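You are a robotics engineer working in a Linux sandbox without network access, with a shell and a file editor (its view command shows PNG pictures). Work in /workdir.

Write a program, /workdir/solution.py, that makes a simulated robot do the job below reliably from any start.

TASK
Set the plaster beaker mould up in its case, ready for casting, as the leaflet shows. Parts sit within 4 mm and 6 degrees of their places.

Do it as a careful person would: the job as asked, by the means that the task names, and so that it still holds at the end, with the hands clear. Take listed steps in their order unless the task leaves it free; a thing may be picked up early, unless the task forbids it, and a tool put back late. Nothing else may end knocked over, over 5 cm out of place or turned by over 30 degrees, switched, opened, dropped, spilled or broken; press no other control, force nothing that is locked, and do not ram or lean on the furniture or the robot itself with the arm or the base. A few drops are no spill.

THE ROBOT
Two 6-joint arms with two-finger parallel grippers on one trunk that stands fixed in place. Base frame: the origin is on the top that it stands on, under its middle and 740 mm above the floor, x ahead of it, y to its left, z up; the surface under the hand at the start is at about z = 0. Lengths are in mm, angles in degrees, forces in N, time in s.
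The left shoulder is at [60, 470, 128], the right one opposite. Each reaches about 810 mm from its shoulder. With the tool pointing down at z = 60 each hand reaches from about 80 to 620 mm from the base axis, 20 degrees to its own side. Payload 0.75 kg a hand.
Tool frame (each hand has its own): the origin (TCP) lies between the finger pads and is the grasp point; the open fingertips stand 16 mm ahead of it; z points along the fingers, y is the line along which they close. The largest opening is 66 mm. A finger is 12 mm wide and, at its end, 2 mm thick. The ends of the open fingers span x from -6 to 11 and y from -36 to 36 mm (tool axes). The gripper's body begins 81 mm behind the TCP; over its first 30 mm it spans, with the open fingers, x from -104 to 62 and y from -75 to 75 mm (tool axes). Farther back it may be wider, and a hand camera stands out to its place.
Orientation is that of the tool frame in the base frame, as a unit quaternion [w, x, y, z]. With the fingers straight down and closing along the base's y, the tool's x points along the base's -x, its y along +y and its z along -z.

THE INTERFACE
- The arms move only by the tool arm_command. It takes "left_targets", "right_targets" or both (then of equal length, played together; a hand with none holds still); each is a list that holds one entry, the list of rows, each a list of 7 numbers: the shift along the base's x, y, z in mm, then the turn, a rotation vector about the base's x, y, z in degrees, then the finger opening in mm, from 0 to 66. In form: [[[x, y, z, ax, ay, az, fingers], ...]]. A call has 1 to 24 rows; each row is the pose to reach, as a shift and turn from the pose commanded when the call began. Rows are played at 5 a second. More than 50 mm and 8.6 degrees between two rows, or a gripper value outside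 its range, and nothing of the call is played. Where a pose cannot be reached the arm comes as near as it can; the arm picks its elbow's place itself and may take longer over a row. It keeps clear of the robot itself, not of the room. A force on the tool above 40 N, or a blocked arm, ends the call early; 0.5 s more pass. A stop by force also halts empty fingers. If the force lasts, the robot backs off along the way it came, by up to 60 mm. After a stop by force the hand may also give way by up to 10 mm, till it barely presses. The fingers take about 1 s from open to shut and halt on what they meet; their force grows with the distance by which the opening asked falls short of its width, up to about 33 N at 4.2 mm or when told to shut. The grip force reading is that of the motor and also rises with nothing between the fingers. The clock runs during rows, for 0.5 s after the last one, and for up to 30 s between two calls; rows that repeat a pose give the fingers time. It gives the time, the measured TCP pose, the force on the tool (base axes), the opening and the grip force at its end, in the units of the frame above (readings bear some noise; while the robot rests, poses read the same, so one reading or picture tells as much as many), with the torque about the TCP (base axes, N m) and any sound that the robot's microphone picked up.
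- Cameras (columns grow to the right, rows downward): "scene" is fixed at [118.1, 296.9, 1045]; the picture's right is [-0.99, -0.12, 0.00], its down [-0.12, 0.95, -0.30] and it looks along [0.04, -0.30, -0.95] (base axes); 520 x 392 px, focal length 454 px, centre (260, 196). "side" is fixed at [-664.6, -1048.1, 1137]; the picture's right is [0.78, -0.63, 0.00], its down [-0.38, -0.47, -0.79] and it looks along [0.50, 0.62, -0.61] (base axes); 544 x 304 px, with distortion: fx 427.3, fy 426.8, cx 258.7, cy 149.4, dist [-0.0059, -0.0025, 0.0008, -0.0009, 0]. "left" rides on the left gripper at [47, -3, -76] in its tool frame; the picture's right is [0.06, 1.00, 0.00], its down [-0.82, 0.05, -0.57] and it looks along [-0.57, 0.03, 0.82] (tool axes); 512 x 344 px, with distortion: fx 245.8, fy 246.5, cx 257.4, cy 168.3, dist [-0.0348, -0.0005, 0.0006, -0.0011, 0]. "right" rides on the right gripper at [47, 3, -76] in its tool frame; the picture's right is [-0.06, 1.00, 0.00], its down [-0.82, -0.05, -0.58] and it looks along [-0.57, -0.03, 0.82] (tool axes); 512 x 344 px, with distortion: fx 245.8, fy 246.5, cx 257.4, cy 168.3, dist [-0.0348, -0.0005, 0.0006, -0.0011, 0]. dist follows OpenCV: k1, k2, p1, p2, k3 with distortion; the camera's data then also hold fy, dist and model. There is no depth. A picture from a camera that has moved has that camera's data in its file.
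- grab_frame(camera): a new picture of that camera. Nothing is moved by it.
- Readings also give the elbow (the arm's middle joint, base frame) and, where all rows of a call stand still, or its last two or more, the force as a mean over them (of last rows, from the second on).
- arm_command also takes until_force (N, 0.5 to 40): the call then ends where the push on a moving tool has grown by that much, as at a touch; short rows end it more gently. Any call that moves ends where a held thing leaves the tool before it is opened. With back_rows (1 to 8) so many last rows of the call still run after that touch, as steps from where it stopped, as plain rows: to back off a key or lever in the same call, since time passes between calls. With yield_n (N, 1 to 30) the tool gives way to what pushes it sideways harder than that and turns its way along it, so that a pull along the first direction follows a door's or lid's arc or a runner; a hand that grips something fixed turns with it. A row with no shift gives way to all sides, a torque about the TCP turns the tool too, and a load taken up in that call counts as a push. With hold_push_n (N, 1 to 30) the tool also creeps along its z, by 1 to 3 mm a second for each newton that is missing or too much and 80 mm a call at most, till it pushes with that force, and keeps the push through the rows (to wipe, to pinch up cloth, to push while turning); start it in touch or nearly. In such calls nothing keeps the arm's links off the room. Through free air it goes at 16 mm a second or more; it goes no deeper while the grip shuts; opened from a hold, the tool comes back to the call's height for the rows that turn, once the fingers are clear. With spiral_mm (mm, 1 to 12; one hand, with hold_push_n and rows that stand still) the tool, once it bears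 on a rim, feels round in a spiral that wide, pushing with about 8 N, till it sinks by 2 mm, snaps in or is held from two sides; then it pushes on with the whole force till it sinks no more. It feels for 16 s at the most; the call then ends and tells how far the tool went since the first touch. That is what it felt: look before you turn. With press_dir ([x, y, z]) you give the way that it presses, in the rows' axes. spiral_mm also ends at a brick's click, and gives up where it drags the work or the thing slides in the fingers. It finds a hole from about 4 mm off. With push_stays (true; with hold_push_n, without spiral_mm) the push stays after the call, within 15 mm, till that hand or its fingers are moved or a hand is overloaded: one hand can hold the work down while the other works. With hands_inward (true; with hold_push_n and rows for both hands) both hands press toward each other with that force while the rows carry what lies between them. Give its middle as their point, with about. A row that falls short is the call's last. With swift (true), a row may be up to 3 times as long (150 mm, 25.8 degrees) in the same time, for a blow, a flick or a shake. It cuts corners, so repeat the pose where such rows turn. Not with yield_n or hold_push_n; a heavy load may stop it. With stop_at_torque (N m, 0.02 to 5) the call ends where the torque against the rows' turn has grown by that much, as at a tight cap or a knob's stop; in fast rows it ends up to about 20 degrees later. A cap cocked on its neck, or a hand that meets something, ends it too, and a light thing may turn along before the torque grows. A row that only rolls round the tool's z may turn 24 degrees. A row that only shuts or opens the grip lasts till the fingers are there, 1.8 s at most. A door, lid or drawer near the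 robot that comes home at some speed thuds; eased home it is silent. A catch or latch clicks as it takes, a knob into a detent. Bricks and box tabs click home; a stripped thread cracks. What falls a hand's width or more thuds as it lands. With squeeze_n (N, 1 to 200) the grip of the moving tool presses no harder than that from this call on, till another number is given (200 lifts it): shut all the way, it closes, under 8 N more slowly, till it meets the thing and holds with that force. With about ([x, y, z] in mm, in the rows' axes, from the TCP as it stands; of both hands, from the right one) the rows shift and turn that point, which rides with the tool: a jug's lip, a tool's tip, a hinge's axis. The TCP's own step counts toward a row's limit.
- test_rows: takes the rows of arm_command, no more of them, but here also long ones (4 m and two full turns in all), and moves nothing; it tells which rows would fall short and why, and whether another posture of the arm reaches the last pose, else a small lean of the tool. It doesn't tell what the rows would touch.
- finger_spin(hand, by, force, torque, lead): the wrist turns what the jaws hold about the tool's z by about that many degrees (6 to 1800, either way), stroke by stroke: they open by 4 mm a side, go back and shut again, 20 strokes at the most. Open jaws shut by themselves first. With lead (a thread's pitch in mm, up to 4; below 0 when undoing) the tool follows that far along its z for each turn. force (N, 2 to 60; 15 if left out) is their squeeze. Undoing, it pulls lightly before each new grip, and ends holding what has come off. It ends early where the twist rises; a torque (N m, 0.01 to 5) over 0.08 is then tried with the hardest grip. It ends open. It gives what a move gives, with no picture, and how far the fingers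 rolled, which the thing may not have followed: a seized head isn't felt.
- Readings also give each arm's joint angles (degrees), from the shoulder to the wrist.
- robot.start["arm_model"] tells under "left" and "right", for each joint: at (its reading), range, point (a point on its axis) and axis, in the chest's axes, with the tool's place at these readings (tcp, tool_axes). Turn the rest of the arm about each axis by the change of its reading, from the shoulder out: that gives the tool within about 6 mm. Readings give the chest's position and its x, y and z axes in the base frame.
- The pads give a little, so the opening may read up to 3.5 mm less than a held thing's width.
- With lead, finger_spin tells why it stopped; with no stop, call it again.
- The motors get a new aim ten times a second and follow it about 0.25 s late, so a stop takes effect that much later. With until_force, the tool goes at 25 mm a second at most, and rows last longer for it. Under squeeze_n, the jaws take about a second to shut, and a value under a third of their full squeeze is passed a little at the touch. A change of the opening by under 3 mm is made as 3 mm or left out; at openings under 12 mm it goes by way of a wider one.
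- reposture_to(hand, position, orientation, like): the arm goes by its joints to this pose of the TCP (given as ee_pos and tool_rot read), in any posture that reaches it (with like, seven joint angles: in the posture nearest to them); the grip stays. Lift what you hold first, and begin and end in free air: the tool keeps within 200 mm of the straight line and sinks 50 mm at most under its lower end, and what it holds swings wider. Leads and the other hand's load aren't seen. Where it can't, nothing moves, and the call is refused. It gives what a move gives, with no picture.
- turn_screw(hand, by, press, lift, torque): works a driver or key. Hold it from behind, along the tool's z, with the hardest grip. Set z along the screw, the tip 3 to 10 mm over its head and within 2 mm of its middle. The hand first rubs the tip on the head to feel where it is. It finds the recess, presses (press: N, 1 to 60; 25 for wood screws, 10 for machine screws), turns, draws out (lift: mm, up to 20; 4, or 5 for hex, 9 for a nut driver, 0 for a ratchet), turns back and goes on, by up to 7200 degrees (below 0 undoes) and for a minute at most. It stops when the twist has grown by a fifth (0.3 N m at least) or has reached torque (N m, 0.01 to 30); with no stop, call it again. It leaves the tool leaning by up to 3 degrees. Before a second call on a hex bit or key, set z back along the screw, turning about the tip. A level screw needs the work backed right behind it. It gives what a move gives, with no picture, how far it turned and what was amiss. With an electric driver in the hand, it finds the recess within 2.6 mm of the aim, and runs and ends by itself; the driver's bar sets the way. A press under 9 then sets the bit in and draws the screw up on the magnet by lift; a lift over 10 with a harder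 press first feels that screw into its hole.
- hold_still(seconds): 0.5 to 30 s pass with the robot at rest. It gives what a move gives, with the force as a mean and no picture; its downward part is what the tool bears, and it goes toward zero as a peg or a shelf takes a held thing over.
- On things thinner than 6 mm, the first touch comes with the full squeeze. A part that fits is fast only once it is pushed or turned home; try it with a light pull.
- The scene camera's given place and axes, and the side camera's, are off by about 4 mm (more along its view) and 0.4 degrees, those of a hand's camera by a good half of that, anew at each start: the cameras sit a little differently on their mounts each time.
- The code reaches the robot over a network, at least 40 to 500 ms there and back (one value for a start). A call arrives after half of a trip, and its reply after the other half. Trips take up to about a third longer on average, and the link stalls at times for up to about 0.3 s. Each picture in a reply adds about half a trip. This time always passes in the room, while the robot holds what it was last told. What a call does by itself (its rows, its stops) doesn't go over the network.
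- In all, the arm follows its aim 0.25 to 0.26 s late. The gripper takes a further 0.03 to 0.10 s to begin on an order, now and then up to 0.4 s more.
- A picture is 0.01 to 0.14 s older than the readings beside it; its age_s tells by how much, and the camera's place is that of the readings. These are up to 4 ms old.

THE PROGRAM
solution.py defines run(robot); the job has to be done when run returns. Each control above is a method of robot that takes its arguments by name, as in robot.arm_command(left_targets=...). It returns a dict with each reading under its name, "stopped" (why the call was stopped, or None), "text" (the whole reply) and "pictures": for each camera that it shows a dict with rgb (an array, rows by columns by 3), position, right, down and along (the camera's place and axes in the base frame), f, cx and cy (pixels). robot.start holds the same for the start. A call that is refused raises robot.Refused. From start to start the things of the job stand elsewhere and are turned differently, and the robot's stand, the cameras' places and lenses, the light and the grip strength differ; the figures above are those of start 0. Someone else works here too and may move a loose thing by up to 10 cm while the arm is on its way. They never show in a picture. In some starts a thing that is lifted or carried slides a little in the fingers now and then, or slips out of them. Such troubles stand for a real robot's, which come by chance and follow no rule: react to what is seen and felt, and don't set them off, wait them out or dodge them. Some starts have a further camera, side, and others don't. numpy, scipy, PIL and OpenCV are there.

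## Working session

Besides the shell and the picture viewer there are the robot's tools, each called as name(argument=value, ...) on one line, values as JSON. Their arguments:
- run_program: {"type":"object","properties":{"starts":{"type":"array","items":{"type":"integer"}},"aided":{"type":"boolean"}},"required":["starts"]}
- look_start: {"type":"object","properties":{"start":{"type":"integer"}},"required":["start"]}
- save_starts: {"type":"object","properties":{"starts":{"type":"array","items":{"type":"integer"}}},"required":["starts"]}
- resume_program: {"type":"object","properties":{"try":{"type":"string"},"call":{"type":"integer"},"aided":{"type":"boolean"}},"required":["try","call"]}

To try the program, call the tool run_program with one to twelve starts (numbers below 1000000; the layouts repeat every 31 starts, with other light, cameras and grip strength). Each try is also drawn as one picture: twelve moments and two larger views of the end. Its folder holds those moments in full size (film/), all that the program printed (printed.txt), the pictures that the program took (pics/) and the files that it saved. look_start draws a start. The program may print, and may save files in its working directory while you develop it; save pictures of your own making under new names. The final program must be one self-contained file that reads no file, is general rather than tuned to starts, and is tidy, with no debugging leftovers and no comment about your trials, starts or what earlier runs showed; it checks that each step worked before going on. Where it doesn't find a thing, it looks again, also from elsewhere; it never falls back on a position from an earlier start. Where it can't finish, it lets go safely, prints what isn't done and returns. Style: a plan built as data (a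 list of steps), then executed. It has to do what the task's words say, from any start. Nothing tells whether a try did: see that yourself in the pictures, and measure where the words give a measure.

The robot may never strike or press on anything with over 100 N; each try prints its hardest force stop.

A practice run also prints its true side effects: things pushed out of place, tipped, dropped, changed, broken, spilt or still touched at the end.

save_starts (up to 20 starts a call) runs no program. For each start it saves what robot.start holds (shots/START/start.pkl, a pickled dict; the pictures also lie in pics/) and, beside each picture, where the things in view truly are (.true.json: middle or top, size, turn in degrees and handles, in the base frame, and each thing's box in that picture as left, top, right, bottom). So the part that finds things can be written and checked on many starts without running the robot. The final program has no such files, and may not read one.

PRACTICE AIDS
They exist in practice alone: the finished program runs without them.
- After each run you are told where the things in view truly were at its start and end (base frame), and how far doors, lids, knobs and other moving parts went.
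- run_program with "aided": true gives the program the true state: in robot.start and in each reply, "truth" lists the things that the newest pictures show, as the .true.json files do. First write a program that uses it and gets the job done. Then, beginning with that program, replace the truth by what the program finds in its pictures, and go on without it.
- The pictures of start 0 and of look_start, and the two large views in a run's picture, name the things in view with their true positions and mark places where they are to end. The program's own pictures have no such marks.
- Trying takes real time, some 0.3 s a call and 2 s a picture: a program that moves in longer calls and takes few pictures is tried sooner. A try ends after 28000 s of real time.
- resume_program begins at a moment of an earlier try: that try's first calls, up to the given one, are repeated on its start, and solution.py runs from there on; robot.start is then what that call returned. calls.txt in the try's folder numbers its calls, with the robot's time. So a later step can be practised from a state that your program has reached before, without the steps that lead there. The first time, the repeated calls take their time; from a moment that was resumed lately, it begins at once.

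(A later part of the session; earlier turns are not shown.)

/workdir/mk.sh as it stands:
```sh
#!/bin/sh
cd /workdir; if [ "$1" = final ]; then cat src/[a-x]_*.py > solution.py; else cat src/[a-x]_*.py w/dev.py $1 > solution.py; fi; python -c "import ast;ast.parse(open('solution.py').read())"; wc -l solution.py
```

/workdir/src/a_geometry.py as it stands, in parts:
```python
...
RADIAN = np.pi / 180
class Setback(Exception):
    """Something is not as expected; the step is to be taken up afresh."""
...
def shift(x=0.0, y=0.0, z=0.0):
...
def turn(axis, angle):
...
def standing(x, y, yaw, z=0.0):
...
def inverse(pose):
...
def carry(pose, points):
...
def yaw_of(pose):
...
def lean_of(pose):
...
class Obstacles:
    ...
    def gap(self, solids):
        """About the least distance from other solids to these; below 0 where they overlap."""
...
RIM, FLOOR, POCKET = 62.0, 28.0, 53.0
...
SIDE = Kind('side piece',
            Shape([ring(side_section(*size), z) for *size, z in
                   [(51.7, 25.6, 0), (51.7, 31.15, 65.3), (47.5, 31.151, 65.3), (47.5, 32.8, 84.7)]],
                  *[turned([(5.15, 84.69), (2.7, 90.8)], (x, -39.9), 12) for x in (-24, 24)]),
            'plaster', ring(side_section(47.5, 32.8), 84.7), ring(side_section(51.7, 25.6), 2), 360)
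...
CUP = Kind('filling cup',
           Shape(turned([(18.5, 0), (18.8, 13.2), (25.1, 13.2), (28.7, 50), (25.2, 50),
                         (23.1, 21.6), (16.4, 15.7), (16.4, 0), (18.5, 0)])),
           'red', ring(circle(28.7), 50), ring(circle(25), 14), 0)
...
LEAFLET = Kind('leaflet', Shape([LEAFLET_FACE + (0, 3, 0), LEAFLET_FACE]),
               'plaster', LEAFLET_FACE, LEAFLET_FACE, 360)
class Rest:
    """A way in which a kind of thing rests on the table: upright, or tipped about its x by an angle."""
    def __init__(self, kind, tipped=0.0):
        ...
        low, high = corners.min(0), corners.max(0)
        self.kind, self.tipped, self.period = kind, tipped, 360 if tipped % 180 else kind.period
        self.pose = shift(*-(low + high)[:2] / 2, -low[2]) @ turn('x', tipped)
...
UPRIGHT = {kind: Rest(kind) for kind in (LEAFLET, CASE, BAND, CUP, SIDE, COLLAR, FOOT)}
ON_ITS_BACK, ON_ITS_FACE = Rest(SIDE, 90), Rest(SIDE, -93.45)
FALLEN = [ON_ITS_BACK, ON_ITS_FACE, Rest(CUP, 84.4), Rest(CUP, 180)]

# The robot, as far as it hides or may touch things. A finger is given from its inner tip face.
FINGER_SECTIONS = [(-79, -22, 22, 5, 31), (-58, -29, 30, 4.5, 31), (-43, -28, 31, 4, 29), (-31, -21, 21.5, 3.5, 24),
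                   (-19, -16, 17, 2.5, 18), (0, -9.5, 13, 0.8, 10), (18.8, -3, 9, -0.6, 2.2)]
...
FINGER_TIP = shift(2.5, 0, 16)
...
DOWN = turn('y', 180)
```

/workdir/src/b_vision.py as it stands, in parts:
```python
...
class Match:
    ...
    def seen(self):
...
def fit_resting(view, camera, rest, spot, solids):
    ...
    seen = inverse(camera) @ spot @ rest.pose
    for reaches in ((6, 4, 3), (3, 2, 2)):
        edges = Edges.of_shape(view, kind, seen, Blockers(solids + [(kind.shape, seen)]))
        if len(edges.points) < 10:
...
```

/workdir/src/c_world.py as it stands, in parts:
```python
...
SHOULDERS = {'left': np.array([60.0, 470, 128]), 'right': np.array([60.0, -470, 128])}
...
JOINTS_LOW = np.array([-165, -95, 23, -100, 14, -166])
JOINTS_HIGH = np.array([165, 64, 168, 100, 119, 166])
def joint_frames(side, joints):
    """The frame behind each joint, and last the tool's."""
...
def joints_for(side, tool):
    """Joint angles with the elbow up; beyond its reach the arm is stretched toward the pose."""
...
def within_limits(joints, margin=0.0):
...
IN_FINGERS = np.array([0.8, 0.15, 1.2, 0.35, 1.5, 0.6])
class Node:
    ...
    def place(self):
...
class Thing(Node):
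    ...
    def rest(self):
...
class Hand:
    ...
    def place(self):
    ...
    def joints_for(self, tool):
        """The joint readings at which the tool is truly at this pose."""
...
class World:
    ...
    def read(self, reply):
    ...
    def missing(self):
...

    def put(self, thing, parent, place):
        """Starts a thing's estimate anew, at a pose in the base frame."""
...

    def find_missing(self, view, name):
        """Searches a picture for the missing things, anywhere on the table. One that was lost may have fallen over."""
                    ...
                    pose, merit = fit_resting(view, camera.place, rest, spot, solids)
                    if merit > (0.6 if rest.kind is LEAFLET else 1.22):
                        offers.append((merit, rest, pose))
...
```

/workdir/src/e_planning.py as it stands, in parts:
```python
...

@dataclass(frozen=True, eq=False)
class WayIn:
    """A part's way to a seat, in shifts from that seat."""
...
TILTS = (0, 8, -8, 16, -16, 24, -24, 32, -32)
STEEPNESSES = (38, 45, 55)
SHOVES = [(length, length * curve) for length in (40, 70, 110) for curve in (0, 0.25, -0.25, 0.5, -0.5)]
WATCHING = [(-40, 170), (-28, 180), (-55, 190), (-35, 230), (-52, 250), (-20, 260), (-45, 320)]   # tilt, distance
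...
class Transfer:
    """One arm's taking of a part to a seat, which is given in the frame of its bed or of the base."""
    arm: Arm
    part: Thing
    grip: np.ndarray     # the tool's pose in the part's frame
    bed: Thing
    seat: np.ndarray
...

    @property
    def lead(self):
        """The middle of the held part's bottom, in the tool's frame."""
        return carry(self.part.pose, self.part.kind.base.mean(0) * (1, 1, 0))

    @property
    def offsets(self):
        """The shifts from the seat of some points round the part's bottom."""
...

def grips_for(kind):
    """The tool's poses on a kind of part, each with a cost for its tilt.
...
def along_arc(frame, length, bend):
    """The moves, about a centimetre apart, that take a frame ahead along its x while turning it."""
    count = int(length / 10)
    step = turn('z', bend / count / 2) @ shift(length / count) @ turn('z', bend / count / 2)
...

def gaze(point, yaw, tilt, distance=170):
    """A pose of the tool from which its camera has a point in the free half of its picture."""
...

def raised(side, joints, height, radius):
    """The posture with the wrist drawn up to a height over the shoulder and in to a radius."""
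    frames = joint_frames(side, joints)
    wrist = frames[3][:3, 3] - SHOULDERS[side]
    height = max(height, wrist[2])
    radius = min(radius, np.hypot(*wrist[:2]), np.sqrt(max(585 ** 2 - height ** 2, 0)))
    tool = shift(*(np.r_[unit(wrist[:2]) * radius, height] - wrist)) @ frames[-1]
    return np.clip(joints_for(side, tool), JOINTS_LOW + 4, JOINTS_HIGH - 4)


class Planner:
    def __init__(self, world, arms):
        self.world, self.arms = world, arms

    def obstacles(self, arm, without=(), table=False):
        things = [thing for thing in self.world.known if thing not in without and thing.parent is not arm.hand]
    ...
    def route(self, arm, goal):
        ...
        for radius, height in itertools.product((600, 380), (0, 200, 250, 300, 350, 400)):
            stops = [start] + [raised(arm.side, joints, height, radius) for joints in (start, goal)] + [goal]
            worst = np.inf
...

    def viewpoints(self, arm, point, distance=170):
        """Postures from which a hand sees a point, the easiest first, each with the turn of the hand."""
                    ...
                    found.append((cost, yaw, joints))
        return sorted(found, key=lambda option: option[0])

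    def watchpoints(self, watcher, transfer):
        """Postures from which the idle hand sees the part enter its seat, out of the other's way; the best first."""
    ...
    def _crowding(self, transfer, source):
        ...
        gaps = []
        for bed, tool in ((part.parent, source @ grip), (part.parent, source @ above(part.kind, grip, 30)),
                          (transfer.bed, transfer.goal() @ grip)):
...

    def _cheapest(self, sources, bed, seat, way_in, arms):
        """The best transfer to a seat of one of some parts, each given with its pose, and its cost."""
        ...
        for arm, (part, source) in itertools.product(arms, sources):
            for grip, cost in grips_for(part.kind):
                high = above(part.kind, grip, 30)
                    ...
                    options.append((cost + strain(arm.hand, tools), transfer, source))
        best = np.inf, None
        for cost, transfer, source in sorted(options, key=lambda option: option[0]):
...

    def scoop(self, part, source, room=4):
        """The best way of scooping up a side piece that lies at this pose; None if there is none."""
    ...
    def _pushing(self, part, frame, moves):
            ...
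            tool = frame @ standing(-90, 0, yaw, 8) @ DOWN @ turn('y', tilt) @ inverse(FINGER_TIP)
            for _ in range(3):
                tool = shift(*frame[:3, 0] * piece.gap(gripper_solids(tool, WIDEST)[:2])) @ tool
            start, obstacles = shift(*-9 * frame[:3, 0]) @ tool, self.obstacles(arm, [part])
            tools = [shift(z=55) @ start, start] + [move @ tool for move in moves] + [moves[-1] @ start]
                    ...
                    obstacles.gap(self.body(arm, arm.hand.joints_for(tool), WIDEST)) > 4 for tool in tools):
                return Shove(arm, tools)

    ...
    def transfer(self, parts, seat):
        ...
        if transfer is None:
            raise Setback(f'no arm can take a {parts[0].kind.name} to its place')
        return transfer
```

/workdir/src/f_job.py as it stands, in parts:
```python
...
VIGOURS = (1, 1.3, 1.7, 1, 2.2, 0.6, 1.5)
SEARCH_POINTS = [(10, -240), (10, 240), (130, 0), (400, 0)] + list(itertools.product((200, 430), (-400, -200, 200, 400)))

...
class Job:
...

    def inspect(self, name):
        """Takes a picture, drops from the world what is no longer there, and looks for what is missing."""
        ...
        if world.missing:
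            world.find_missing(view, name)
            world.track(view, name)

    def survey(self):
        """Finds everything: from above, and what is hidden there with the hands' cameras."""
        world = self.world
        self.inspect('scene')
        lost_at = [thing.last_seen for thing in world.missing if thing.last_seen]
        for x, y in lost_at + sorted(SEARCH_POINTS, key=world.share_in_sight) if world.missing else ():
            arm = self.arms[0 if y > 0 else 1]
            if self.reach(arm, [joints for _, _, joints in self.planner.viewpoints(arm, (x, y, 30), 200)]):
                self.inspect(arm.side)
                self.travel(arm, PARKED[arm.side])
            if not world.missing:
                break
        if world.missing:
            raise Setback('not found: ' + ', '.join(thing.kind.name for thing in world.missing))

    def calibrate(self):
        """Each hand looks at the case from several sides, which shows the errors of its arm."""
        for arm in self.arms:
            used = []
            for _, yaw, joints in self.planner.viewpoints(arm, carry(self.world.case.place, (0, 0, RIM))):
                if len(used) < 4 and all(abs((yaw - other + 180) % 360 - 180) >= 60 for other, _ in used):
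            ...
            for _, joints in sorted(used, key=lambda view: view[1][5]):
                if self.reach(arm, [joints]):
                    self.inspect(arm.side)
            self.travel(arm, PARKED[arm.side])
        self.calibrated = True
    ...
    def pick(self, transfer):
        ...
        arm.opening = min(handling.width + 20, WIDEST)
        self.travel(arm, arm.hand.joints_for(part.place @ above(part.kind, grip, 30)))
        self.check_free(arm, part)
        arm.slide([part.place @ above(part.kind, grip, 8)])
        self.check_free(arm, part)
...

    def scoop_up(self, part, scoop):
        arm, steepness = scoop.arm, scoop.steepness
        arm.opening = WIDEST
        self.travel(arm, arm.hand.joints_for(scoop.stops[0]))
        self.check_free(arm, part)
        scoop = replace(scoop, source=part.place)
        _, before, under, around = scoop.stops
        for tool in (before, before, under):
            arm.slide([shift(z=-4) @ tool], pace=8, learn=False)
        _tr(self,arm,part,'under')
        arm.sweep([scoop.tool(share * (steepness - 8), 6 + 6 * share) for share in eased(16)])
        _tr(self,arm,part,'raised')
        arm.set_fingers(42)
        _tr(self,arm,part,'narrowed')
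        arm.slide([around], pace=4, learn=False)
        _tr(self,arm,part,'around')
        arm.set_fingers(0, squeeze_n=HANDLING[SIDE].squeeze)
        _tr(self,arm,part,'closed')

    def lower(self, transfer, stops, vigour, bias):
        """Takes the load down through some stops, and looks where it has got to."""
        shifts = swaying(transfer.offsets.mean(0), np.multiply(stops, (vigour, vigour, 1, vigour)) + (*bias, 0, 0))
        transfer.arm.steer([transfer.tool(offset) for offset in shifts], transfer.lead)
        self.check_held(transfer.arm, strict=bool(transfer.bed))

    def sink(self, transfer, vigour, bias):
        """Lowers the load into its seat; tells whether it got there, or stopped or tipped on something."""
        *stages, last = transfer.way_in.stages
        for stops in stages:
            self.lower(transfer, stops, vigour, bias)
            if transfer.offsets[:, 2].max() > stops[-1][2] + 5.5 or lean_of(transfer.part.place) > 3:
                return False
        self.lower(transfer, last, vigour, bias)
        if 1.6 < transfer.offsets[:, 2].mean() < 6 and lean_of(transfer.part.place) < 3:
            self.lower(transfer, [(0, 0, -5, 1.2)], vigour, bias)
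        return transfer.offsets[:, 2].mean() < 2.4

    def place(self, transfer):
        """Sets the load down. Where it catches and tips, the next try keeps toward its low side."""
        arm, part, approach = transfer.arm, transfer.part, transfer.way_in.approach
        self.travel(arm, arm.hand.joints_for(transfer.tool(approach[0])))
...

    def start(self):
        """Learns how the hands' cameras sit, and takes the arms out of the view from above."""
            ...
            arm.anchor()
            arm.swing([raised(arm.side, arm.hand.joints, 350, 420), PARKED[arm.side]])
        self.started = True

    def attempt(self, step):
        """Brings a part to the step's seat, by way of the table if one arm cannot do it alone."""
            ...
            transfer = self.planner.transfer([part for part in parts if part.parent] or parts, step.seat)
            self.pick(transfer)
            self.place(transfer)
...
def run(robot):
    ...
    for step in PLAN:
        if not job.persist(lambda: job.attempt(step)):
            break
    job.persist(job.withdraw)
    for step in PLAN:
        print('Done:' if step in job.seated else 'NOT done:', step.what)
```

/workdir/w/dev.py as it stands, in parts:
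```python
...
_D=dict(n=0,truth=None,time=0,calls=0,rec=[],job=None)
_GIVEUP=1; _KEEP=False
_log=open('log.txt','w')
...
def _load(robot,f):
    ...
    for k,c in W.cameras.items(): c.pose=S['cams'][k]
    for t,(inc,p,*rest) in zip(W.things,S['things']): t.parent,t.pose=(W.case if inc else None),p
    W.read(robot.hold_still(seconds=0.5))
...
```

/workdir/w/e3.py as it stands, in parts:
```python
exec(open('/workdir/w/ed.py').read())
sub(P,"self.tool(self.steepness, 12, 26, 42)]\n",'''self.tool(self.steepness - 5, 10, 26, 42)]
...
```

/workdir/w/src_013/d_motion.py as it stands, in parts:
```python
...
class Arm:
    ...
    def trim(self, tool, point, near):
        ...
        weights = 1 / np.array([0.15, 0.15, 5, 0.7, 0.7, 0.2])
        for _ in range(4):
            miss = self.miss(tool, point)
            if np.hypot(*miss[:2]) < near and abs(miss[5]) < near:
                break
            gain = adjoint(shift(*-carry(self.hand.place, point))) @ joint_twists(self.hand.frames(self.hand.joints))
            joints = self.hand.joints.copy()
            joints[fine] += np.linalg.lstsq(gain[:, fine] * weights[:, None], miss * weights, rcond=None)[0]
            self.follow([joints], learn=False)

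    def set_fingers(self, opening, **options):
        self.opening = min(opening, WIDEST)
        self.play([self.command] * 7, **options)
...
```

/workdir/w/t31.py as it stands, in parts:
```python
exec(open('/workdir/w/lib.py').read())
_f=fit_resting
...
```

View /workdir/w/a.png

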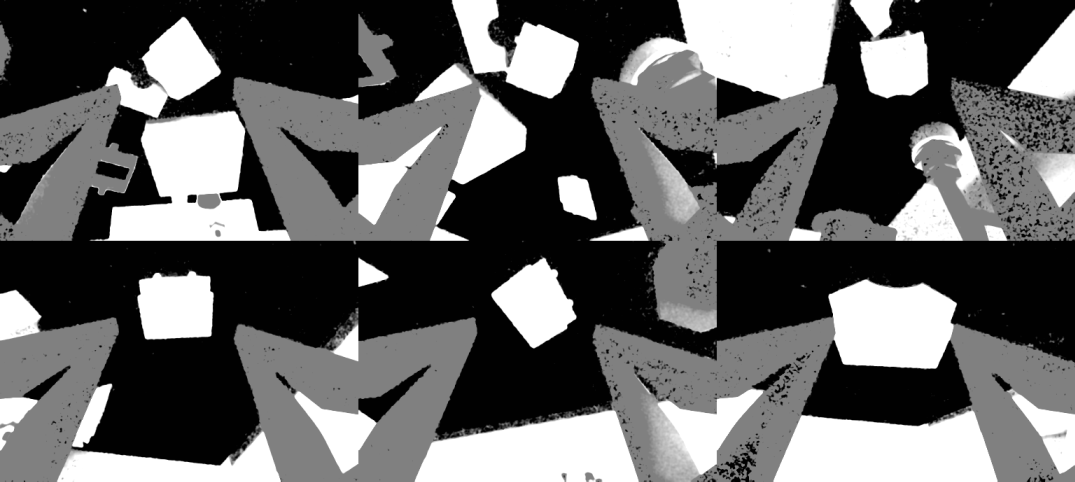

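```bash
cd /workdir && cat > w/e4.py <<'E'
exec(open('/workdir/w/ed.py').read())
sub(B,"    for reaches in ((6, 4, 3), (3, 2, 2)):\n","    for reaches in [(9, 7, 5)] * int(seen[2, 3] < 500) + [(6, 4, 3), (3, 2, 2)]:\n")
between(A,"ON_ITS_BACK, ON_ITS_FACE =","\n# The robot, as far","FALLEN = [Rest(SIDE, 90), Rest(SIDE, -93.45), Rest(CUP, 84.4)]\n")
sub(A,"360 if tipped % 180 else","360 if tipped else")
between(P,"def grips_for","@dataclass(frozen=True, eq=False)\nclass Scoop",'''def grips_for(kind, tilts):
    """The tool's poses on a kind of part.

    The tool tilts about a point between its tips and the part's top, so that the fingers stay in the middle.
    """
    grips = []
    for tilt, (x, y, z, yaw) in itertools.product(tilts, HANDLING[kind].grips):
        aside = -0.5 * (kind.top[0, 2] - z) * np.tan(tilt * RADIAN) * HANDLING[kind].hollow
        grips.append(standing(x, y, yaw, z) @ DOWN @ shift(-aside) @ turn('y', tilt) @ inverse(FINGER_TIP))
    return grips


def above(kind, pose, grip, height):
    """The tool at a grip on a part, raised till the fingertips are this high over the part."""
    return shift(z=carry(pose, kind.shape.corners)[:, 2].max() + height - (pose @ grip @ FINGER_TIP)[2, 3]) @ pose @ grip


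''')
sub(P,"source @ above(part.kind, grip, 30)),","above(part.kind, source, grip, 30)),")
between(P,"            for grip, cost in grips_for","        best = np.inf, None",'''            kind = part.kind
            for grip in grips_for(kind, TILTS if lean_of(source) < 45 else WIDE_TILTS):
                slant = 180 - min(lean_of(grip), lean_of(source @ grip))
                cost = (slant / (12 if HANDLING[kind].hollow else 16)) ** 2
                cost += strain(arm.hand, [source @ grip, above(kind, source, grip, 30)]) if slant < 56 else np.inf
                for like in like_turns(kind) if cost < np.inf else ():
                    transfer = Transfer(arm, part, grip, bed, seat @ like, way_in)
                    hover, goal = transfer.goal(way_in.approach[0]), transfer.goal()
                    tools = [hover @ grip, goal @ grip, above(kind, goal, grip, 30)]
                    options.append((cost + strain(arm.hand, tools), transfer, source))
''')
sub(P,"STEEPNESSES = (38, 45, 55)\n","WIDE_TILTS = (30, -30, 42, -42, 54, -54)\nSTEEPNESSES = (38, 45, 55)\n")
sub(J,"part.place @ above(part.kind, grip, 30)","above(part.kind, part.place, grip, 30)")
sub(J,"part.place @ above(part.kind, grip, 8)","above(part.kind, part.place, grip, 8)",2)
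between(J,"    def scoop_up","    def lower(self",'''    def scoop_up(self, part, scoop):
        arm = scoop.arm
        arm.opening = WIDEST
        self.travel(arm, arm.hand.joints_for(scoop.stops[0]))
        self.check_free(arm, part)
        scoop = replace(scoop, source=part.place)
        _, before, under, around = scoop.stops
        for tool in (before, before, under):
            arm.slide([shift(z=-4) @ tool], pace=8, learn=False)
        arm.sweep([scoop.tool(share * (scoop.steepness - 12), 6 + 4 * share) for share in eased(16)])
        _tr(self,arm,part,'raised')
        arm.set_fingers(42)
        arm.slide([around], pace=4, learn=False)
        _tr(self,arm,part,'around')
        arm.set_fingers(0, squeeze_n=HANDLING[SIDE].squeeze)
        self.world.put(part, arm.hand, arm.hand.place @ scoop.held)
        self.world.loosen(part, 3 * IN_FINGERS, arm.hand.place)
        arm.load = part
        arm.lift(30)
        self.check_held(arm, strict=False)

    def stand_up(self, part):
        """Stands a lying side piece on the table; first shoves it to where a hand can get under it."""
        for _ in range(4):
            scoop = self.planner.scoop(part, part.place)
            if scoop:
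                self.scoop_up(part, scoop)
                return self.place(self.planner.way_down(scoop.arm))
            shove = self.planner.shove(part)
            if not shove:
                break
            shove.arm.opening = WIDEST
            self.travel(shove.arm, shove.arm.hand.joints_for(shove.tools[0]))
            shove.arm.slide(shove.tools[1:2], learn=False)
            shove.arm.sweep(shove.tools[1:])
            self.world.put(part, None, shove.move @ part.place)
            self.withdraw()
            self.look_closely(part)
        raise Setback('no hand can get under the fallen side piece')

''')
sub(J,"    def calibrate(self):",'''    def look_closely(self, part):
        """Finds a fallen part anew with a hand's camera, which shows how it lies."""
        middle = part.middle
        arm = self.arms[0 if middle[1] > 0 else 1]
        for joints in self.planner.round_about(arm, middle, 190):
            if self.reach(arm, [joints]):
                if part.pose is not None:
                    self.world.forget(part)
                self.inspect(arm.side)
                if part.pose is not None:
                    return self.withdraw()
        raise Setback(f'the fallen {part.kind.name} is not seen well')

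    def calibrate(self):''')
between(J,"            used = []\n","                if self.reach(arm, [joints]):\n                    self.inspect(arm.side)\n            self.travel",'''            postures = self.planner.round_about(arm, carry(self.world.case.place, (0, 0, RIM)), 170)
            for joints in sorted(postures, key=lambda posture: posture[5]):
''')
sub(J,"[joints for _, _, joints in self.planner.viewpoints(arm, (x, y, 30), 200)]","[joints for _, joints in self.planner.viewpoints(arm, (x, y, 30), 200)]")
sub(P,"def viewpoints(self, arm, point, distance=170)","def viewpoints(self, arm, point, distance)")
sub(P,"def gaze(point, yaw, tilt, distance=170)","def gaze(point, yaw, tilt, distance)")
sub(P,'''        return sorted(found, key=lambda option: option[0])

    def watchpoints''','''        return [(yaw, joints) for _, yaw, joints in sorted(found, key=lambda option: option[0])]

    def round_about(self, arm, point, distance):
        """Up to four postures from which a hand sees a point from different sides."""
        chosen = {}
        for yaw, joints in self.viewpoints(arm, point, distance):
            if all(abs((yaw - other + 180) % 360 - 180) >= 60 for other in chosen):
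                chosen[yaw] = joints
        return list(chosen.values())[:4]

    def watchpoints''')
sub(P,'''    arm: Arm
    tools: list
''','''    arm: Arm
    tools: list
    move: np.ndarray     # of the piece, in the base frame
''')
sub(P,"Shove(arm, tools)","Shove(arm, tools, moves[-1])")
sub(P,"about a centimetre apart, that take","a row apart, that take")
sub(P,"count = int(length / 10)","count = int(length / 7)")
sub(P,'''    @property
    def stops(self):''','''    @property
    def held(self):
        """About the pose of the piece in the tool's frame, once it is gripped."""
        return inverse(self.tool(self.steepness, 0, 22, 17)) @ self.raised(self.steepness)

    @property
    def stops(self):''')
between(J,"        for _ in range(3):\n            self.withdraw()\n","            self.pick(transfer)",'''        for _ in range(4):
            self.withdraw()
            self.survey()
            parts = self.candidates(step)
            if parts[0].rest.tipped:
                self.look_closely(parts[0])
            if parts[0].rest.tipped and step.kind is SIDE:
                self.stand_up(parts[0])
                continue
            transfer = self.planner.transfer(parts, step.seat)
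''')
sub(J,"    def attempt(self, step):",'''    def candidates(self, step):
        """The parts to choose from for a step: one that is astray in the case comes first, and a fallen one last."""
        parts = [thing for thing in self.world.known if thing.kind is step.kind and thing not in self.seated.values()]
        return [part for part in parts if part.parent] or [part for part in parts if not part.rest.tipped] or parts

    def attempt(self, step):''')
sub(J,'''        if not job.persist(lambda: job.attempt(step)):''','''        if step not in job.seated and not job.persist(lambda: job.attempt(step)):''')
E
python w/e4.py; cat w/xc.py | sed -n '/^def _tr/,$p' >> w/dev.py; cat >> w/dev.py <<'E'
_wrap(_Job,'scoop_up',before=lambda J,p,s:_L('NOTE scoop',s.arm.side,p.rest.tipped,s.steepness,s.tilt,s.yaw,p.middle))
_wrap(Planner,'shove',lambda P,s,p:_L('NOTE shove %.0fs'%_D['dt'],p.middle,'%.0f'%yaw_of(p.place),s and (s.arm.side,carry(s.move,p.middle),'%.0f'%yaw_of(s.move@p.place))))
_wrap(_Job,'look_closely',lambda J,r,p:_L('NOTE lies',p.rest.tipped,p.middle,'%.0f'%yaw_of(p.place)))
E
cat > w/t33.py <<'E'
exec(open('/workdir/w/lib.py').read())
W,S=loadsnap('runs/015_start22/snap106.pkl'); arms=[Arm(None,W,s) for s in SHOULDERS]; P=Planner(W,arms)
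part=W.things[7]; t=P.transfer([part],PLAN[2].seat); arm=t.arm; print(arm.side,t.bed,lean_of(t.grip))
arm.hand.joints=arm.hand.joints_for(shift(z=25)@part.place@t.grip); arm.hand.opening=22; W.put(part,arm.hand,shift(z=25)@part.place); arm.load=part
goal=arm.hand.joints_for(t.tool(t.way_in.approach[0])); print(arm.hand.joints,goal,t.goal()[:3,3]); print(P.route(arm,goal))
O=P.obstacles(arm,table=True)
for radius, height in itertools.product((600, 380), (0, 200, 300, 400)):
    stops=[arm.hand.joints]+[raised(arm.side,j,height,radius) for j in (arm.hand.joints,goal)]+[goal]
    print(radius,height,[[int(O.gap(P.body(arm,q))) for q in np.linspace(a,b,8)] for a,b in zip(stops,stops[1:])])
E
python w/t33.py; w/lg.sh 015_start22 104 108
```

```text
left <__main__.Thing object at 0x7f9944043250> 172.00000000000003
[-20.74  12.88  99.26   5.89  73.71  42.11] [-67.20  43.46  36.83   7.14  95.61 124.81] [ 314.09   29.63   27.85]
[array([-20.74,   8.46,  79.23,   5.71,  98.05,  44.57]), array([-67.20,  32.88,  41.53,   7.25, 101.45, 125.56]), array([-67.20,  43.46,  36.83,   7.14,  95.61, 124.81])]
600 0 [[25, 25, 25, 25, 25, 25, 25, 25], [25, 33, 33, 0, -5, 12, 11, 7], [7, 8, 9, 10, 11, 12, 13, 13]]
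600 200 [[25, 28, 28, 28, 28, 28, 28, 28], [28, 34, 35, 0, -4, 23, 10, 7], [7, 8, 9, 10, 11, 12, 13, 13]]
600 300 [[25, 26, 24, 27, 35, 53, 72, 91], [91, 95, 92, 75, 74, 60, 45, 42], [42, 32, 22, 12, 5, 2, 8, 13]]
600 400 [[25, 24, 30, 54, 85, 119, 152, 185], [185, 186, 181, 170, 167, 150, 146, 142], [142, 120, 97, 74, 49, 23, 3, 13]]
380 0 [[25, 25, 25, 25, 25, 25, 25, 24], [24, 32, 40, 20, 12, 8, 9, 9], [9, -2, -10, -13, -12, -13, -1, 13]]
380 200 [[25, 30, 33, 35, 37, 40, 42, 45], [45, 60, 57, 21, 14, 9, 9, 9], [9, -2, -10, -13, -12, -13, -1, 13]]
380 300 [[25, 28, 29, 30, 38, 57, 76, 97], [97, 105, 92, 76, 75, 63, 60, 51], [51, 42, 33, 25, 15, 2, -3, 13]]
380 400 [[25, 24, 30, 56, 89, 123, 157, 191], [191, 195, 184, 170, 168, 159, 156, 147], [147, 123, 102, 80, 55, 28, 2, 13]]
104  315   slide miss [ 0.0  1.0  0.7  0.1  0.1  0.1] F [ 0.5  0.1 -1.4] w 66.1
107  324   pic37 scene 0.1s ca1:201/75/100
107  324  transfer 0.0s left side piece 7 at [ 416.7  359.1   45.4] tilt 8 to case
```

```bash
cd /workdir && cat > w/e5.py <<'E'
exec(open('/workdir/w/ed.py').read())
between(P,"def raised(side","class Planner",'''def raised(side, joints, height, radius):
    """Two postures that draw the wrist straight up toward a height over the shoulder, and then in to a radius."""
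    frames = joint_frames(side, joints)
    wrist = frames[3][:3, 3] - SHOULDERS[side]
    out, height = np.hypot(*wrist[:2]), max(height, wrist[2])
    straight = np.clip(np.sqrt(max(590 ** 2 - out ** 2, 0)), wrist[2], height)
    radius = min(radius, out, np.sqrt(max(590, np.linalg.norm(wrist)) ** 2 - height ** 2))
    tools = [shift(*np.r_[wrist[:2] * r / out, z] - wrist) @ frames[-1] for r, z in ((out, straight), (radius, height))]
    return [np.clip(joints_for(side, tool), JOINTS_LOW + 2, JOINTS_HIGH - 2) for tool in tools]


''')
sub(P,"stops = [start] + [raised(arm.side, joints, height, radius) for joints in (start, goal)] + [goal]",
"up, down = (raised(arm.side, joints, height, radius) for joints in (start, goal))\n            stops = [start, *up, *down[::-1], goal]")
sub(J,"arm.swing([raised(arm.side, arm.hand.joints, 350, 420), PARKED[arm.side]])","arm.swing(raised(arm.side, arm.hand.joints, 350, 420)[1:] + [PARKED[arm.side]])")
sub(P,"        self.world, self.arms = world, arms\n","        self.world, self.arms = world, arms\n        self.tried = []\n")
sub(P,'''** 2
                cost += strain(arm.hand, [source''','''** 2 + self._staleness(arm, part, grip)
                cost += strain(arm.hand, [source''')
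sub(P,"    def _cheapest(",'''    def _staleness(self, arm, part, grip):
        """A cost for taking a part in a way that has been tried before."""
        return sum(0.7 + 2 * np.allclose(old.grip, grip) for old in self.tried if (old.arm, old.part) == (arm, part))

    def _cheapest(''')
sub(P,"to its place')\n        return transfer","to its place')\n        self.tried.append(transfer)\n        return transfer")
E
python w/e5.py; sed -i 's/stops=\[arm.hand.joints\].*/stops=[arm.hand.joints,*raised(arm.side,arm.hand.joints,height,radius),*raised(arm.side,goal,height,radius)[::-1],goal]/; s/np.linspace(a,b,8)/np.linspace(a,b,5)/' w/t33.py; python w/t33.py | tail -8; echo "_RESUME='/workdir/runs/015_start21/snap241.pkl'" > w/x5.py; cat >> w/x5.py <<'E'
def _run(robot):
    J=Job(robot); part=J.world.missing[0]; J.candidates=lambda st:[part]
    J.persist(lambda:J.attempt([s for s in PLAN if s not in J.seated][0]))
E
sed -i "s/t.parent,t.pose=(W.case if inc else None),p$/t.parent,t.pose=(W.case if inc else None),p; t.last_seen=None if p is not None else (200,0)/" w/dev.py; ./mk.sh w/x5.py
```

```text
600 0 [[25, 25, 25, 25, 25], [25, 25, 25, 25, 25], [25, 28, -7, 15, 13], [13, 13, 13, 13, 13], [13, 13, 13, 13, 13]]
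600 200 [[25, 28, 28, 28, 28], [28, 28, 28, 28, 28], [28, 30, -6, 25, 13], [13, 13, 13, 13, 13], [13, 13, 13, 13, 13]]
600 300 [[25, 24, 29, 57, 91], [91, 91, 91, 91, 91], [91, 97, 76, 57, 42], [42, 25, 9, 5, 13], [13, 13, 13, 13, 13]]
600 400 [[25, 28, 70, 127, 185], [185, 185, 185, 185, 185], [185, 187, 169, 148, 142], [142, 102, 61, 16, 13], [13, 13, 13, 13, 13]]
380 0 [[25, 25, 25, 25, 25], [25, 25, 25, 25, 24], [24, 38, 15, 0, 9], [9, -9, -12, -11, 13], [13, 13, 13, 13, 13]]
380 200 [[25, 28, 28, 28, 28], [28, 32, 36, 40, 45], [45, 64, 17, 1, 9], [9, -9, -12, -11, 13], [13, 13, 13, 13, 13]]
380 300 [[25, 24, 29, 57, 91], [91, 92, 94, 95, 97], [97, 97, 74, 62, 51], [51, 35, 20, -1, 13], [13, 13, 13, 13, 13]]
380 400 [[25, 28, 70, 127, 185], [185, 187, 189, 191, 193], [193, 189, 169, 159, 147], [147, 108, 68, 21, 13], [13, 13, 13, 13, 13]]
1996 solution.py
```

resume_program(try="015_start21", call=241, aided=true)

```text
start 21: the program ran to its end; ended at 905 s after 95 calls; force stops 0; side effects: none; picture: runs/022_start21/film.png
truly, at the start (base frame, mm): foot piece middle [318.0, 123.0, 13.0], turned 176.0 degrees; side piece middle [234.0, 204.0, 46.0], turned 115.0 degrees; side piece middle [78.0, 174.0, 46.0], turned -68.0 degrees; side piece middle [139.0, -17.0, 46.0], turned -76.0 degrees; side piece middle [423.0, 156.0, 46.0], turned 160.0 degrees; collar half middle [318.0, -523.0, 12.0], turned 140.0 degrees; collar half middle [190.0, -191.0, 12.0], turned 63.0 degrees; mould band middle [385.0, -300.0, 16.0], turned -26.0 degrees; filling cup middle [485.0, -61.0, 25.0], turned -110.0 degrees; mould case middle [337.0, -95.0, 31.0], turned -86.0 degrees; leaflet middle [666.0, -132.0, 133.0], turned -87.0 degrees
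truly, at the end (base frame, mm): foot piece middle [336.0, -94.0, 33.0], turned 25.0 degrees; side piece middle [234.0, 204.0, 46.0], turned 115.0 degrees; side piece middle [338.0, -130.0, 74.0], turned 4.0 degrees; side piece middle [300.0, -96.0, 74.0], turned -86.0 degrees; side piece middle [372.0, -92.0, 74.0], turned 93.0 degrees; collar half middle [318.0, -523.0, 12.0], turned 140.0 degrees; collar half middle [190.0, -193.0, 12.0], turned 62.0 degrees; mould band middle [385.0, -300.0, 16.0], turned -26.0 degrees; filling cup middle [485.0, -61.0, 25.0], turned -110.0 degrees; mould case middle [337.0, -95.0, 31.0], turned -86.0 degrees; leaflet middle [666.0, -132.0, 133.0], turned -87.0 degrees
```

```bash
cd /workdir && grep -v "find\|s $\|trim" runs/022_start21/log.txt | cut -c1-170 | head -70
```

```text
  3  635 STEP the far side piece into the case
  4  635   pic1 scene 0.1s ca1:182/93/100
  4  635   pic2 scene 0.1s ca1:183/93/100
  7  647   pic3 right 0.1s ca1:130/74/81
  7  647   pic4 right 0.3s ca1:130/71/81
  9  657 NOTE lies 90 [ 140.8 -119.8   16.8] 34
  9  657 NOTE shove 5s [ 140.8 -119.8   16.8] 34 ('right', array([  68.1, -201.0,   16.8]), '62')
 12  673   slide miss [-0.1  0.4 -0.9 -0.2  0.1  0.2] F [ 0.0 -2.8 -1.7] w 66.0
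 14  682   slide miss [-0.6  1.7  1.4  0.4 -0.3 -0.0] F [ 1.4 -3.3 -2.7] w 66.0
 19  697   pic5 right 0.1s ca1:92/72/81
 19  697   pic6 right 0.3s ca1:92/72/80
 21  708 NOTE lies 90 [  77.3 -197.8   16.8] 61
 21  708 NOTE shove 1s [  77.3 -197.8   16.8] 61 ('right', array([  58.2, -232.9,   16.8]), '61')
 25  727   slide miss [-1.5  0.3 -0.2 -0.2  0.1  0.1] F [ 0.2 -2.4 -2.1] w 66.0
 27  733   slide miss [-0.3  1.4  1.0  0.0  0.2  0.1] F [ 0.0 -2.3 -3.0] w 66.0
 33  756   pic7 right 0.1s ca1:77/56/77
 33  756   pic8 right 0.3s ca1:77/56/77
 35  766 NOTE lies 90 [  62.5 -224.4   16.8] 61
 35  766 NOTE scoop right 90 45 -8 0 [  62.5 -224.4   16.8]
 37  772   pic9 right 0.1s ca1:31/82/74 si7:223/67/79 | chg [-0.2 -0.0  0.1 -0.0 -0.2  0.0] err [-1.3  0.2  2.8  0.3] tilt 90
 37  772   pic10 right 0.3s ca1:32/83/74 si7:224/64/79 | chg [-0.2 -0.0  0.1 -0.0 -0.2  0.0] err [-1.3  0.1  2.8  0.3] tilt 90
 38  776   slide miss [-1.8 -0.1 -2.3  0.2  0.0  0.4] F [ 1.8 -6.8  9.3] w 64.9
 39  778   slide miss [-1.8 -0.1 -2.3  0.2  0.0  0.4] F [ 1.0 -7.0  9.7] w 64.9
 40  780   slide miss [-2.5 -1.8 -3.0 -0.6  0.5  0.1] F [ 1.2 -0.2  4.0] w 66.0
 42  786 NOTE raised w 66.0 tip [  54.7 -219.4   72.7] {'centre': [49.0, -208.0, 38.0], 'yaw': 60.0, 'tilt': 56}
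 43  788   fingers 42 -> 42.1 0.1
 44  792   slide miss [-1.4  0.3  0.7  0.1  0.3 -0.1] F [-1.0 -0.5 -1.3] w 42.1
 45  792 NOTE around w 42.1 tip [  40.3 -211.7   53.3] {'centre': [38.0, -203.0, 38.0], 'yaw': 61.0, 'tilt': 56}
 46  794   fingers 0 -> 17.7 25.4
 47  797   slide miss [-2.2  1.6  1.4  0.4  0.0 -0.1] F [ 3.8  2.8 -2.1] w 17.5
 48  797   pic11 right 0.3s si7:213/76/98 | chg [-2.3  0.7 -4.0  1.9 -0.1 -1.1] err [-0.5 -0.5  2.4 -0.0] tilt 46
 51  806   pic12 right 0.3s ca1:38/100/46 si7:212/80/94 | chg [-0.2  0.2 -0.2  0.0 -0.1 -0.0] err [-1.0 -0.0 -0.1  0.6] tilt 1
 52  810   slide miss [ 0.7 -0.4  0.3  0.2 -0.3  0.0] F [-0.1 -2.8 -2.6] w 17.5
 53  810   pic13 right 0.3s ca1:25/100/52 si7:214/81/94 | chg [-0.1 -0.1  0.1 -0.1  0.0 -0.0] err [-1.3  0.1  0.2  0.4] tilt 1
 55  813   pic14 right 0.3s si7:215/83/95 | chg [-0.1  0.0  0.0  0.0  0.1 -0.1] err [-1.3 -1.1 -0.2  0.1] tilt 1
 55  813   lower to (0, 0, -2, 0) [ 0.0  0.0] at [ 1.7  0.4 -0.0] max 0.1 rot [ 0.1 -0.2 -0.4] F [ 0.4  3.5  0.4]
 55  813   SINK side piece 1 [ 1.7  0.4 -0.0]
 56  816   fingers 29.5 -> 29.4 0.2
 57  818   slide miss [-0.9 -0.9  1.2 -0.1 -0.3  0.1] F [-0.1  6.5  0.5] w 29.4
 58  818   pic15 right 0.2s ca1:42/100/61 si7:184/72/87 | chg [ 0.5 -0.1  0.0  0.0 -0.0 -0.4] err [-1.4 -0.9 -0.2  0.1]
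 59  822   slide miss [ 0.6 -0.7 -1.4 -0.4 -0.3  0.2] F [-0.7  6.8  2.2] w 29.4
 62  830   pic16 scene 0.1s ca1:182/92/100
 62  830  transfer 0.0s right side piece 7 at [ 109.0    1.8   45.4] tilt 0 to case
 65  838   pic17 right 0.1s ca1:31/83/47 si7:205/79/81 | chg [-0.0 -0.1  0.0 -0.0  0.0 -0.1] err [-1.4 -1.1 -0.2  0.0]
 66  841   slide miss [ 1.1  0.0 -0.1 -0.3 -0.2  0.0] F [ 0.7  3.0 -0.1] w 42.6
 67  841   pic18 right 0.3s ca1:25/100/55 si7:244/78/81 | chg [ 0.0 -0.1  0.0 -0.0  0.0 -0.0] err [-1.4 -1.2 -0.2  0.0]
 68  844   slide miss [-1.2 -0.0 -0.9 -0.2 -0.2  0.2] F [-0.5 -2.4 -2.2] w 42.6
 71  850   fingers 0 -> 22.5 25.4
 72  853   slide miss [-0.0  0.6  2.4  0.4 -0.0  0.1] F [-0.4 -3.0 -4.0] w 22.5
 73  853   pic19 right 0.3s si7:295/84/91 | chg [ 0.5 -0.4 -0.1  1.2 -0.2  0.2] err [-1.8 -0.7 -0.0  0.1] tilt 1
 77  873   watcher 0.4s [ 457.2   55.7  161.4]
 78  873   pic20 right 0.3s si7:297/73/90 | chg [-0.3 -0.1  0.2 -0.2  0.0  0.2] err [ 0.3 -0.0  0.4  1.1]
 79  873   pic21 left 0.2s ca1:80/78/61 si7:148/88/94 | chg [-0.3 -0.1  0.2 -0.1  0.1 -0.1] err [ 0.0 -0.2  0.6  1.0]
 80  877   slide miss [ 1.5 -0.4  1.2  0.0 -0.2  0.2] F [-3.8 -5.1 -5.7] w 22.5
 81  877   pic22 right 0.3s ca1:26/100/81 si7:284/80/84 | chg [ 0.3  0.1 -0.2  0.2 -0.2 -0.3] err [ 0.1  0.3 -0.3  0.5]
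 82  877   pic23 left 0.2s ca1:80/78/56 si7:143/88/92 | chg [-0.3 -0.1  0.2 -0.1  0.2 -0.0] err [-0.2  0.2 -0.1  0.5]
 86  888   pic24 right 0.3s ca1:29/100/91 si5:133/32/53? si7:281/70/76 | chg [ 0.6 -0.1 -0.2 -0.7 -2.1  0.3] err [ 0.4 -0.3 -0.1  0.2] tilt 2
 87  888   pic25 left 0.2s ca1:80/82/59 si7:112/88/89 | chg [-0.3 -0.2  0.2 -0.3  0.2  0.0] err [ 0.1 -0.4  0.1  0.2] tilt 2
 87  888   lower to (0, 2.5, 22.5, 2.4) [ 0.0  0.0] at [  0.9   2.0  20.7] max 22.0 rot [-0.5 -1.3  0.2] F [-1.4 -2.2 -3.4]
 90  897   pic26 right 0.4s ca1:32/100/96 si5:159/25/56! si6:28/26/72! si7:232/71/76 | chg [ 0.2 -0.0 -0.5 -0.5  0.2  0.1] err [ 0.3 -0.6  0.4  0.0] tilt 2
 91  897   pic27 left 0.2s ca1:80/82/59 si7:102/87/87 | chg [-0.2 -0.0  0.3 -0.0  0.1 -0.0] err [ 0.0 -0.6  0.7 -0.0] tilt 2
 91  897   lower to (0, 0, -2, 0) [ 0.0  0.0] at [ 0.5 -1.0  1.4] max 2.9 rot [-1.7 -1.1 -0.0] F [ 1.4  1.4 -0.1]
 91  897   SINK side piece 1 [ 0.5 -1.0  1.4]
 92  901   fingers 34.3 -> 34.3 0.1
 93  904   slide miss [-0.4 -0.1 -1.4 -0.2  0.1 -0.1] F [ 0.0 -1.3 -1.2] w 34.3
 94  904   pic28 right 0.3s ca1:73/98/96 si7:177/77/74 | chg [-0.0 -0.8  0.1 -0.5  0.0 -0.3] err [-0.4 -0.7 -0.5  0.7]
 95  904   pic29 left 0.2s ca1:80/82/61 si7:137/81/96 | chg [-0.0  0.0  0.4  0.0  0.0 -0.0] err [-0.5 -0.6 -0.0  0.7]
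 95  904  RELEASED off [ 0.1 -0.8  0.6 -0.5 -0.0 -0.3] lean 0.5
 95  904 END
```

```bash
cd /workdir && cat runs/01[345]_*/log.txt | grep -c " ca1:"; grep " ca1:[0-9/-]*!" runs/01[345]_*/log.txt | cut -c1-110 | awk '{print $1,$2,$5,$7,$8}' | sed 's/runs.//;s/.log.txt//' | head -40; grep -h SETBACK runs/01[2345]_*/log.txt | cut -c10-70 | sort | uniq -c
```

```text
2596
013_start12: 58 left ca1:230/21/60! fo4:169/94/98
013_start12: 59 right ca1:156/70/-12! fo4:135/74/69
013_start12:181 479 0.4s si8:269/66/61 |
013_start12:304 777 0.1s si5:205/91/76 |
013_start12:692 1703 0.2s ba2:190/65/92 |
013_start12:694 1706 0.2s ba2:187/51/87 |
013_start13:215 526 0.3s si5:163/87/88 |
013_start14: 65 left ca1:44/100/-35! fo4:181/76/100
013_start14: 67 left ca1:37/100/-51! fo4:182/73/100
013_start14: 73 left ca1:41/100/-46! fo4:192/76/95
013_start14:168 422 0.3s si5:272/78/92 |
013_start14:378 920 0.3s co10:132/98/82 |
013_start14:380 923 0.4s co10:131/98/85 |
013_start14:391 949 0.2s co10:166/97/94 |
013_start16: 74 right ca1:56/85/-14! si5:170/93/92
013_start16: 80 right ca1:25/92/-48! si5:294/85/49
013_start16:329 747 0.4s ba2:363/74/95 |
013_start19:171 437 0.2s si8:181/89/93 |
013_start19:173 440 0.3s si8:199/90/92 |
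013_start19:251 602 0.4s co9:167/100/99 |
013_start19:253 605 0.2s co9:158/99/99 |
013_start19:260 618 0.2s co9:126/97/91 |
013_start6:169 457 0.4s si5:292/75/47 |
013_start6:216 567 0.3s si6:294/56/98 |
013_start6:242 636 0.4s si6:298/70/63 |
013_start6:349 902 0.1s co10:181/99/91 |
013_start6:351 904 0.3s co10:165/99/93 |
013_start6:355 913 0.3s co10:134/98/84 |
014_start12:373 993 0.2s ba2:197/63/94 |
014_start12:375 996 0.2s ba2:187/63/92 |
015_start25: 55 left ca1:226/23/67! fo4:169/72/92
015_start26: 63 left ca1:116/24/55! fo4:194/66/90
015_start26: 65 left ca1:30/8/-29! fo4:192/72/92
015_start26: 67 left ca1:31/20/-24! fo4:192/72/87
015_start27:147 372 0.2s si7:187/90/92 |
015_start27:149 374 0.3s si7:196/88/94 |
015_start28: 41 left ca1:27/46/-34! fo4:196/71/97
015_start28:265 645 0.1s co9:185/96/91 |
015_start28:267 648 0.1s co9:176/98/93 |
      9 SETBACK not found: side piece
      1 SETBACK stopped in row 11 (right hand): the held thing left t
      1 SETBACK stopped in row 12 (left hand): the held thing left th
      1 SETBACK stopped in row 6 (left hand): the held thing left the
      1 SETBACK stopped in row 7 (left hand): the held thing left the
      1 SETBACK stopped in row 8 (left hand): the held thing left the
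      1 SETBACK the band is not where it was
      5 SETBACK the collar half is not where it was
      1 SETBACK the fingers do not get round the side piece
      9 SETBACK the foot piece sits oddly in the fingers
      2 SETBACK the left arm cannot reach that far
      1 SETBACK the left arm has no clear way
      1 SETBACK the left arm was stopped: stopped in row 7 (left hand
      1 SETBACK the right arm cannot reach that far
      8 SETBACK the right arm fell short
      5 SETBACK the right arm has no clear way
      1 SETBACK the right arm was stopped: stopped in row 7 (right ha
      1 SETBACK the right arm was stopped: stopped in row 8 (right ha
      6 SETBACK the side piece does not go into its place
      1 SETBACK the side piece is not in the fingers
      1 SETBACK the side piece sits oddly in the fingers
```

```bash
cd /workdir && cat > w/e6.py <<'E'
exec(open('/workdir/w/ed.py').read())
between(J,"        arm.sweep([scoop.tool(share","        arm.set_fingers(0, squeeze_n=HANDLING[SIDE]",'''        steep = max(scoop.steepness - 3, 48)
        arm.sweep([scoop.tool(share * (steep - 8), 6 + 4 * share) for share in eased(16)])
        arm.set_fingers(42)
        arm.slide([scoop.tool(steep, 10, 26, 42), around], pace=4, learn=False)
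''')
sub(C,"def find_missing(self, view, name):","def find_missing(self, view, name, barred=()):")
sub(C,"if merit > (0.6 if rest.kind is LEAFLET else 1.22):","allowed = all(np.hypot(*spot[:2, 3] - other) > 15 for other in barred)\n                    if allowed and merit > (0.6 if rest.kind is LEAFLET else 1.22):")
sub(J,"def inspect(self, name):","def inspect(self, name, barred=()):")
sub(J,"world.find_missing(view, name)","world.find_missing(view, name, barred)")
between(J,"    def survey(self):","    def look_closely",'''    def survey(self):
        """Finds everything: from above, and with the hands' cameras what is hidden there or in doubt."""
        world = self.world
        self.inspect('scene', barred=world.lost_at)
        for x, y in world.lost_at + sorted(SEARCH_POINTS, key=world.share_in_sight) if world.missing else ():
            arm = self.arms[0 if y > 0 else 1]
            if self.reach(arm, [joints for _, joints in self.planner.viewpoints(arm, (x, y, 30), 200)]):
                self.inspect(arm.side)
                self.travel(arm, PARKED[arm.side])
            if not world.missing:
                break
        if world.missing:
            self.inspect('scene')
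        if world.missing:
            raise Setback('not found: ' + ', '.join(thing.kind.name for thing in world.missing))

''')
sub(C,"    def put(self, thing",'''    @property
    def lost_at(self):
        return [thing.last_seen for thing in self.missing if thing.last_seen]

    def put(self, thing''')
sub(J,"    def start(self):",'''    def let_go(self):
        """Lowers whatever is still held onto what lies under it, and opens the hand."""
        for arm in self.arms:
            if arm.load:
                arm.slide([shift(z=-self.planner.room_below(arm)) @ arm.hand.place], learn=False)
                arm.set_fingers(arm.hand.opening + 12)
                self.world.put(arm.load, None, arm.load.place)
                arm.load = None
            arm.lift(80)

    def start(self):''')
sub(P,"    def scoop(self, part, source",'''    def room_below(self, arm):
        """How far an arm can go straight down before it or its load touches something."""
        obstacles = self.obstacles(arm, table=True)
        for depth in itertools.count(0, 2):
            joints = arm.hand.joints_for(shift(z=-depth - 2) @ arm.hand.place)
            if not within_limits(joints, 1) or obstacles.gap(self.body(arm, joints)) < -2:
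                return depth

    def scoop(self, part, source''')
sub(J,"    job.persist(job.withdraw)\n","    if not job.persist(job.withdraw):\n        job.persist(job.let_go)\n")
sub(J,"SEARCH_POINTS = [(10, -240), (10, 240), (130, 0), (400, 0)] + list(itertools.product((200, 430), (-400, -200, 200, 400)))","SEARCH_POINTS = [(10, -240), (10, 240), (130, 0), (400, 0), *itertools.product((200, 430), (-400, -200, 200, 400))]")
E
python w/e6.py; awk 'length>120{print FILENAME":"FNR}' src/*.py; sed -i 's/_GIVEUP=1;/_GIVEUP=2;/' w/dev.py; ./mk.sh
```

```text
src/e_planning.py:101
src/e_planning.py:369
2016 solution.py
```

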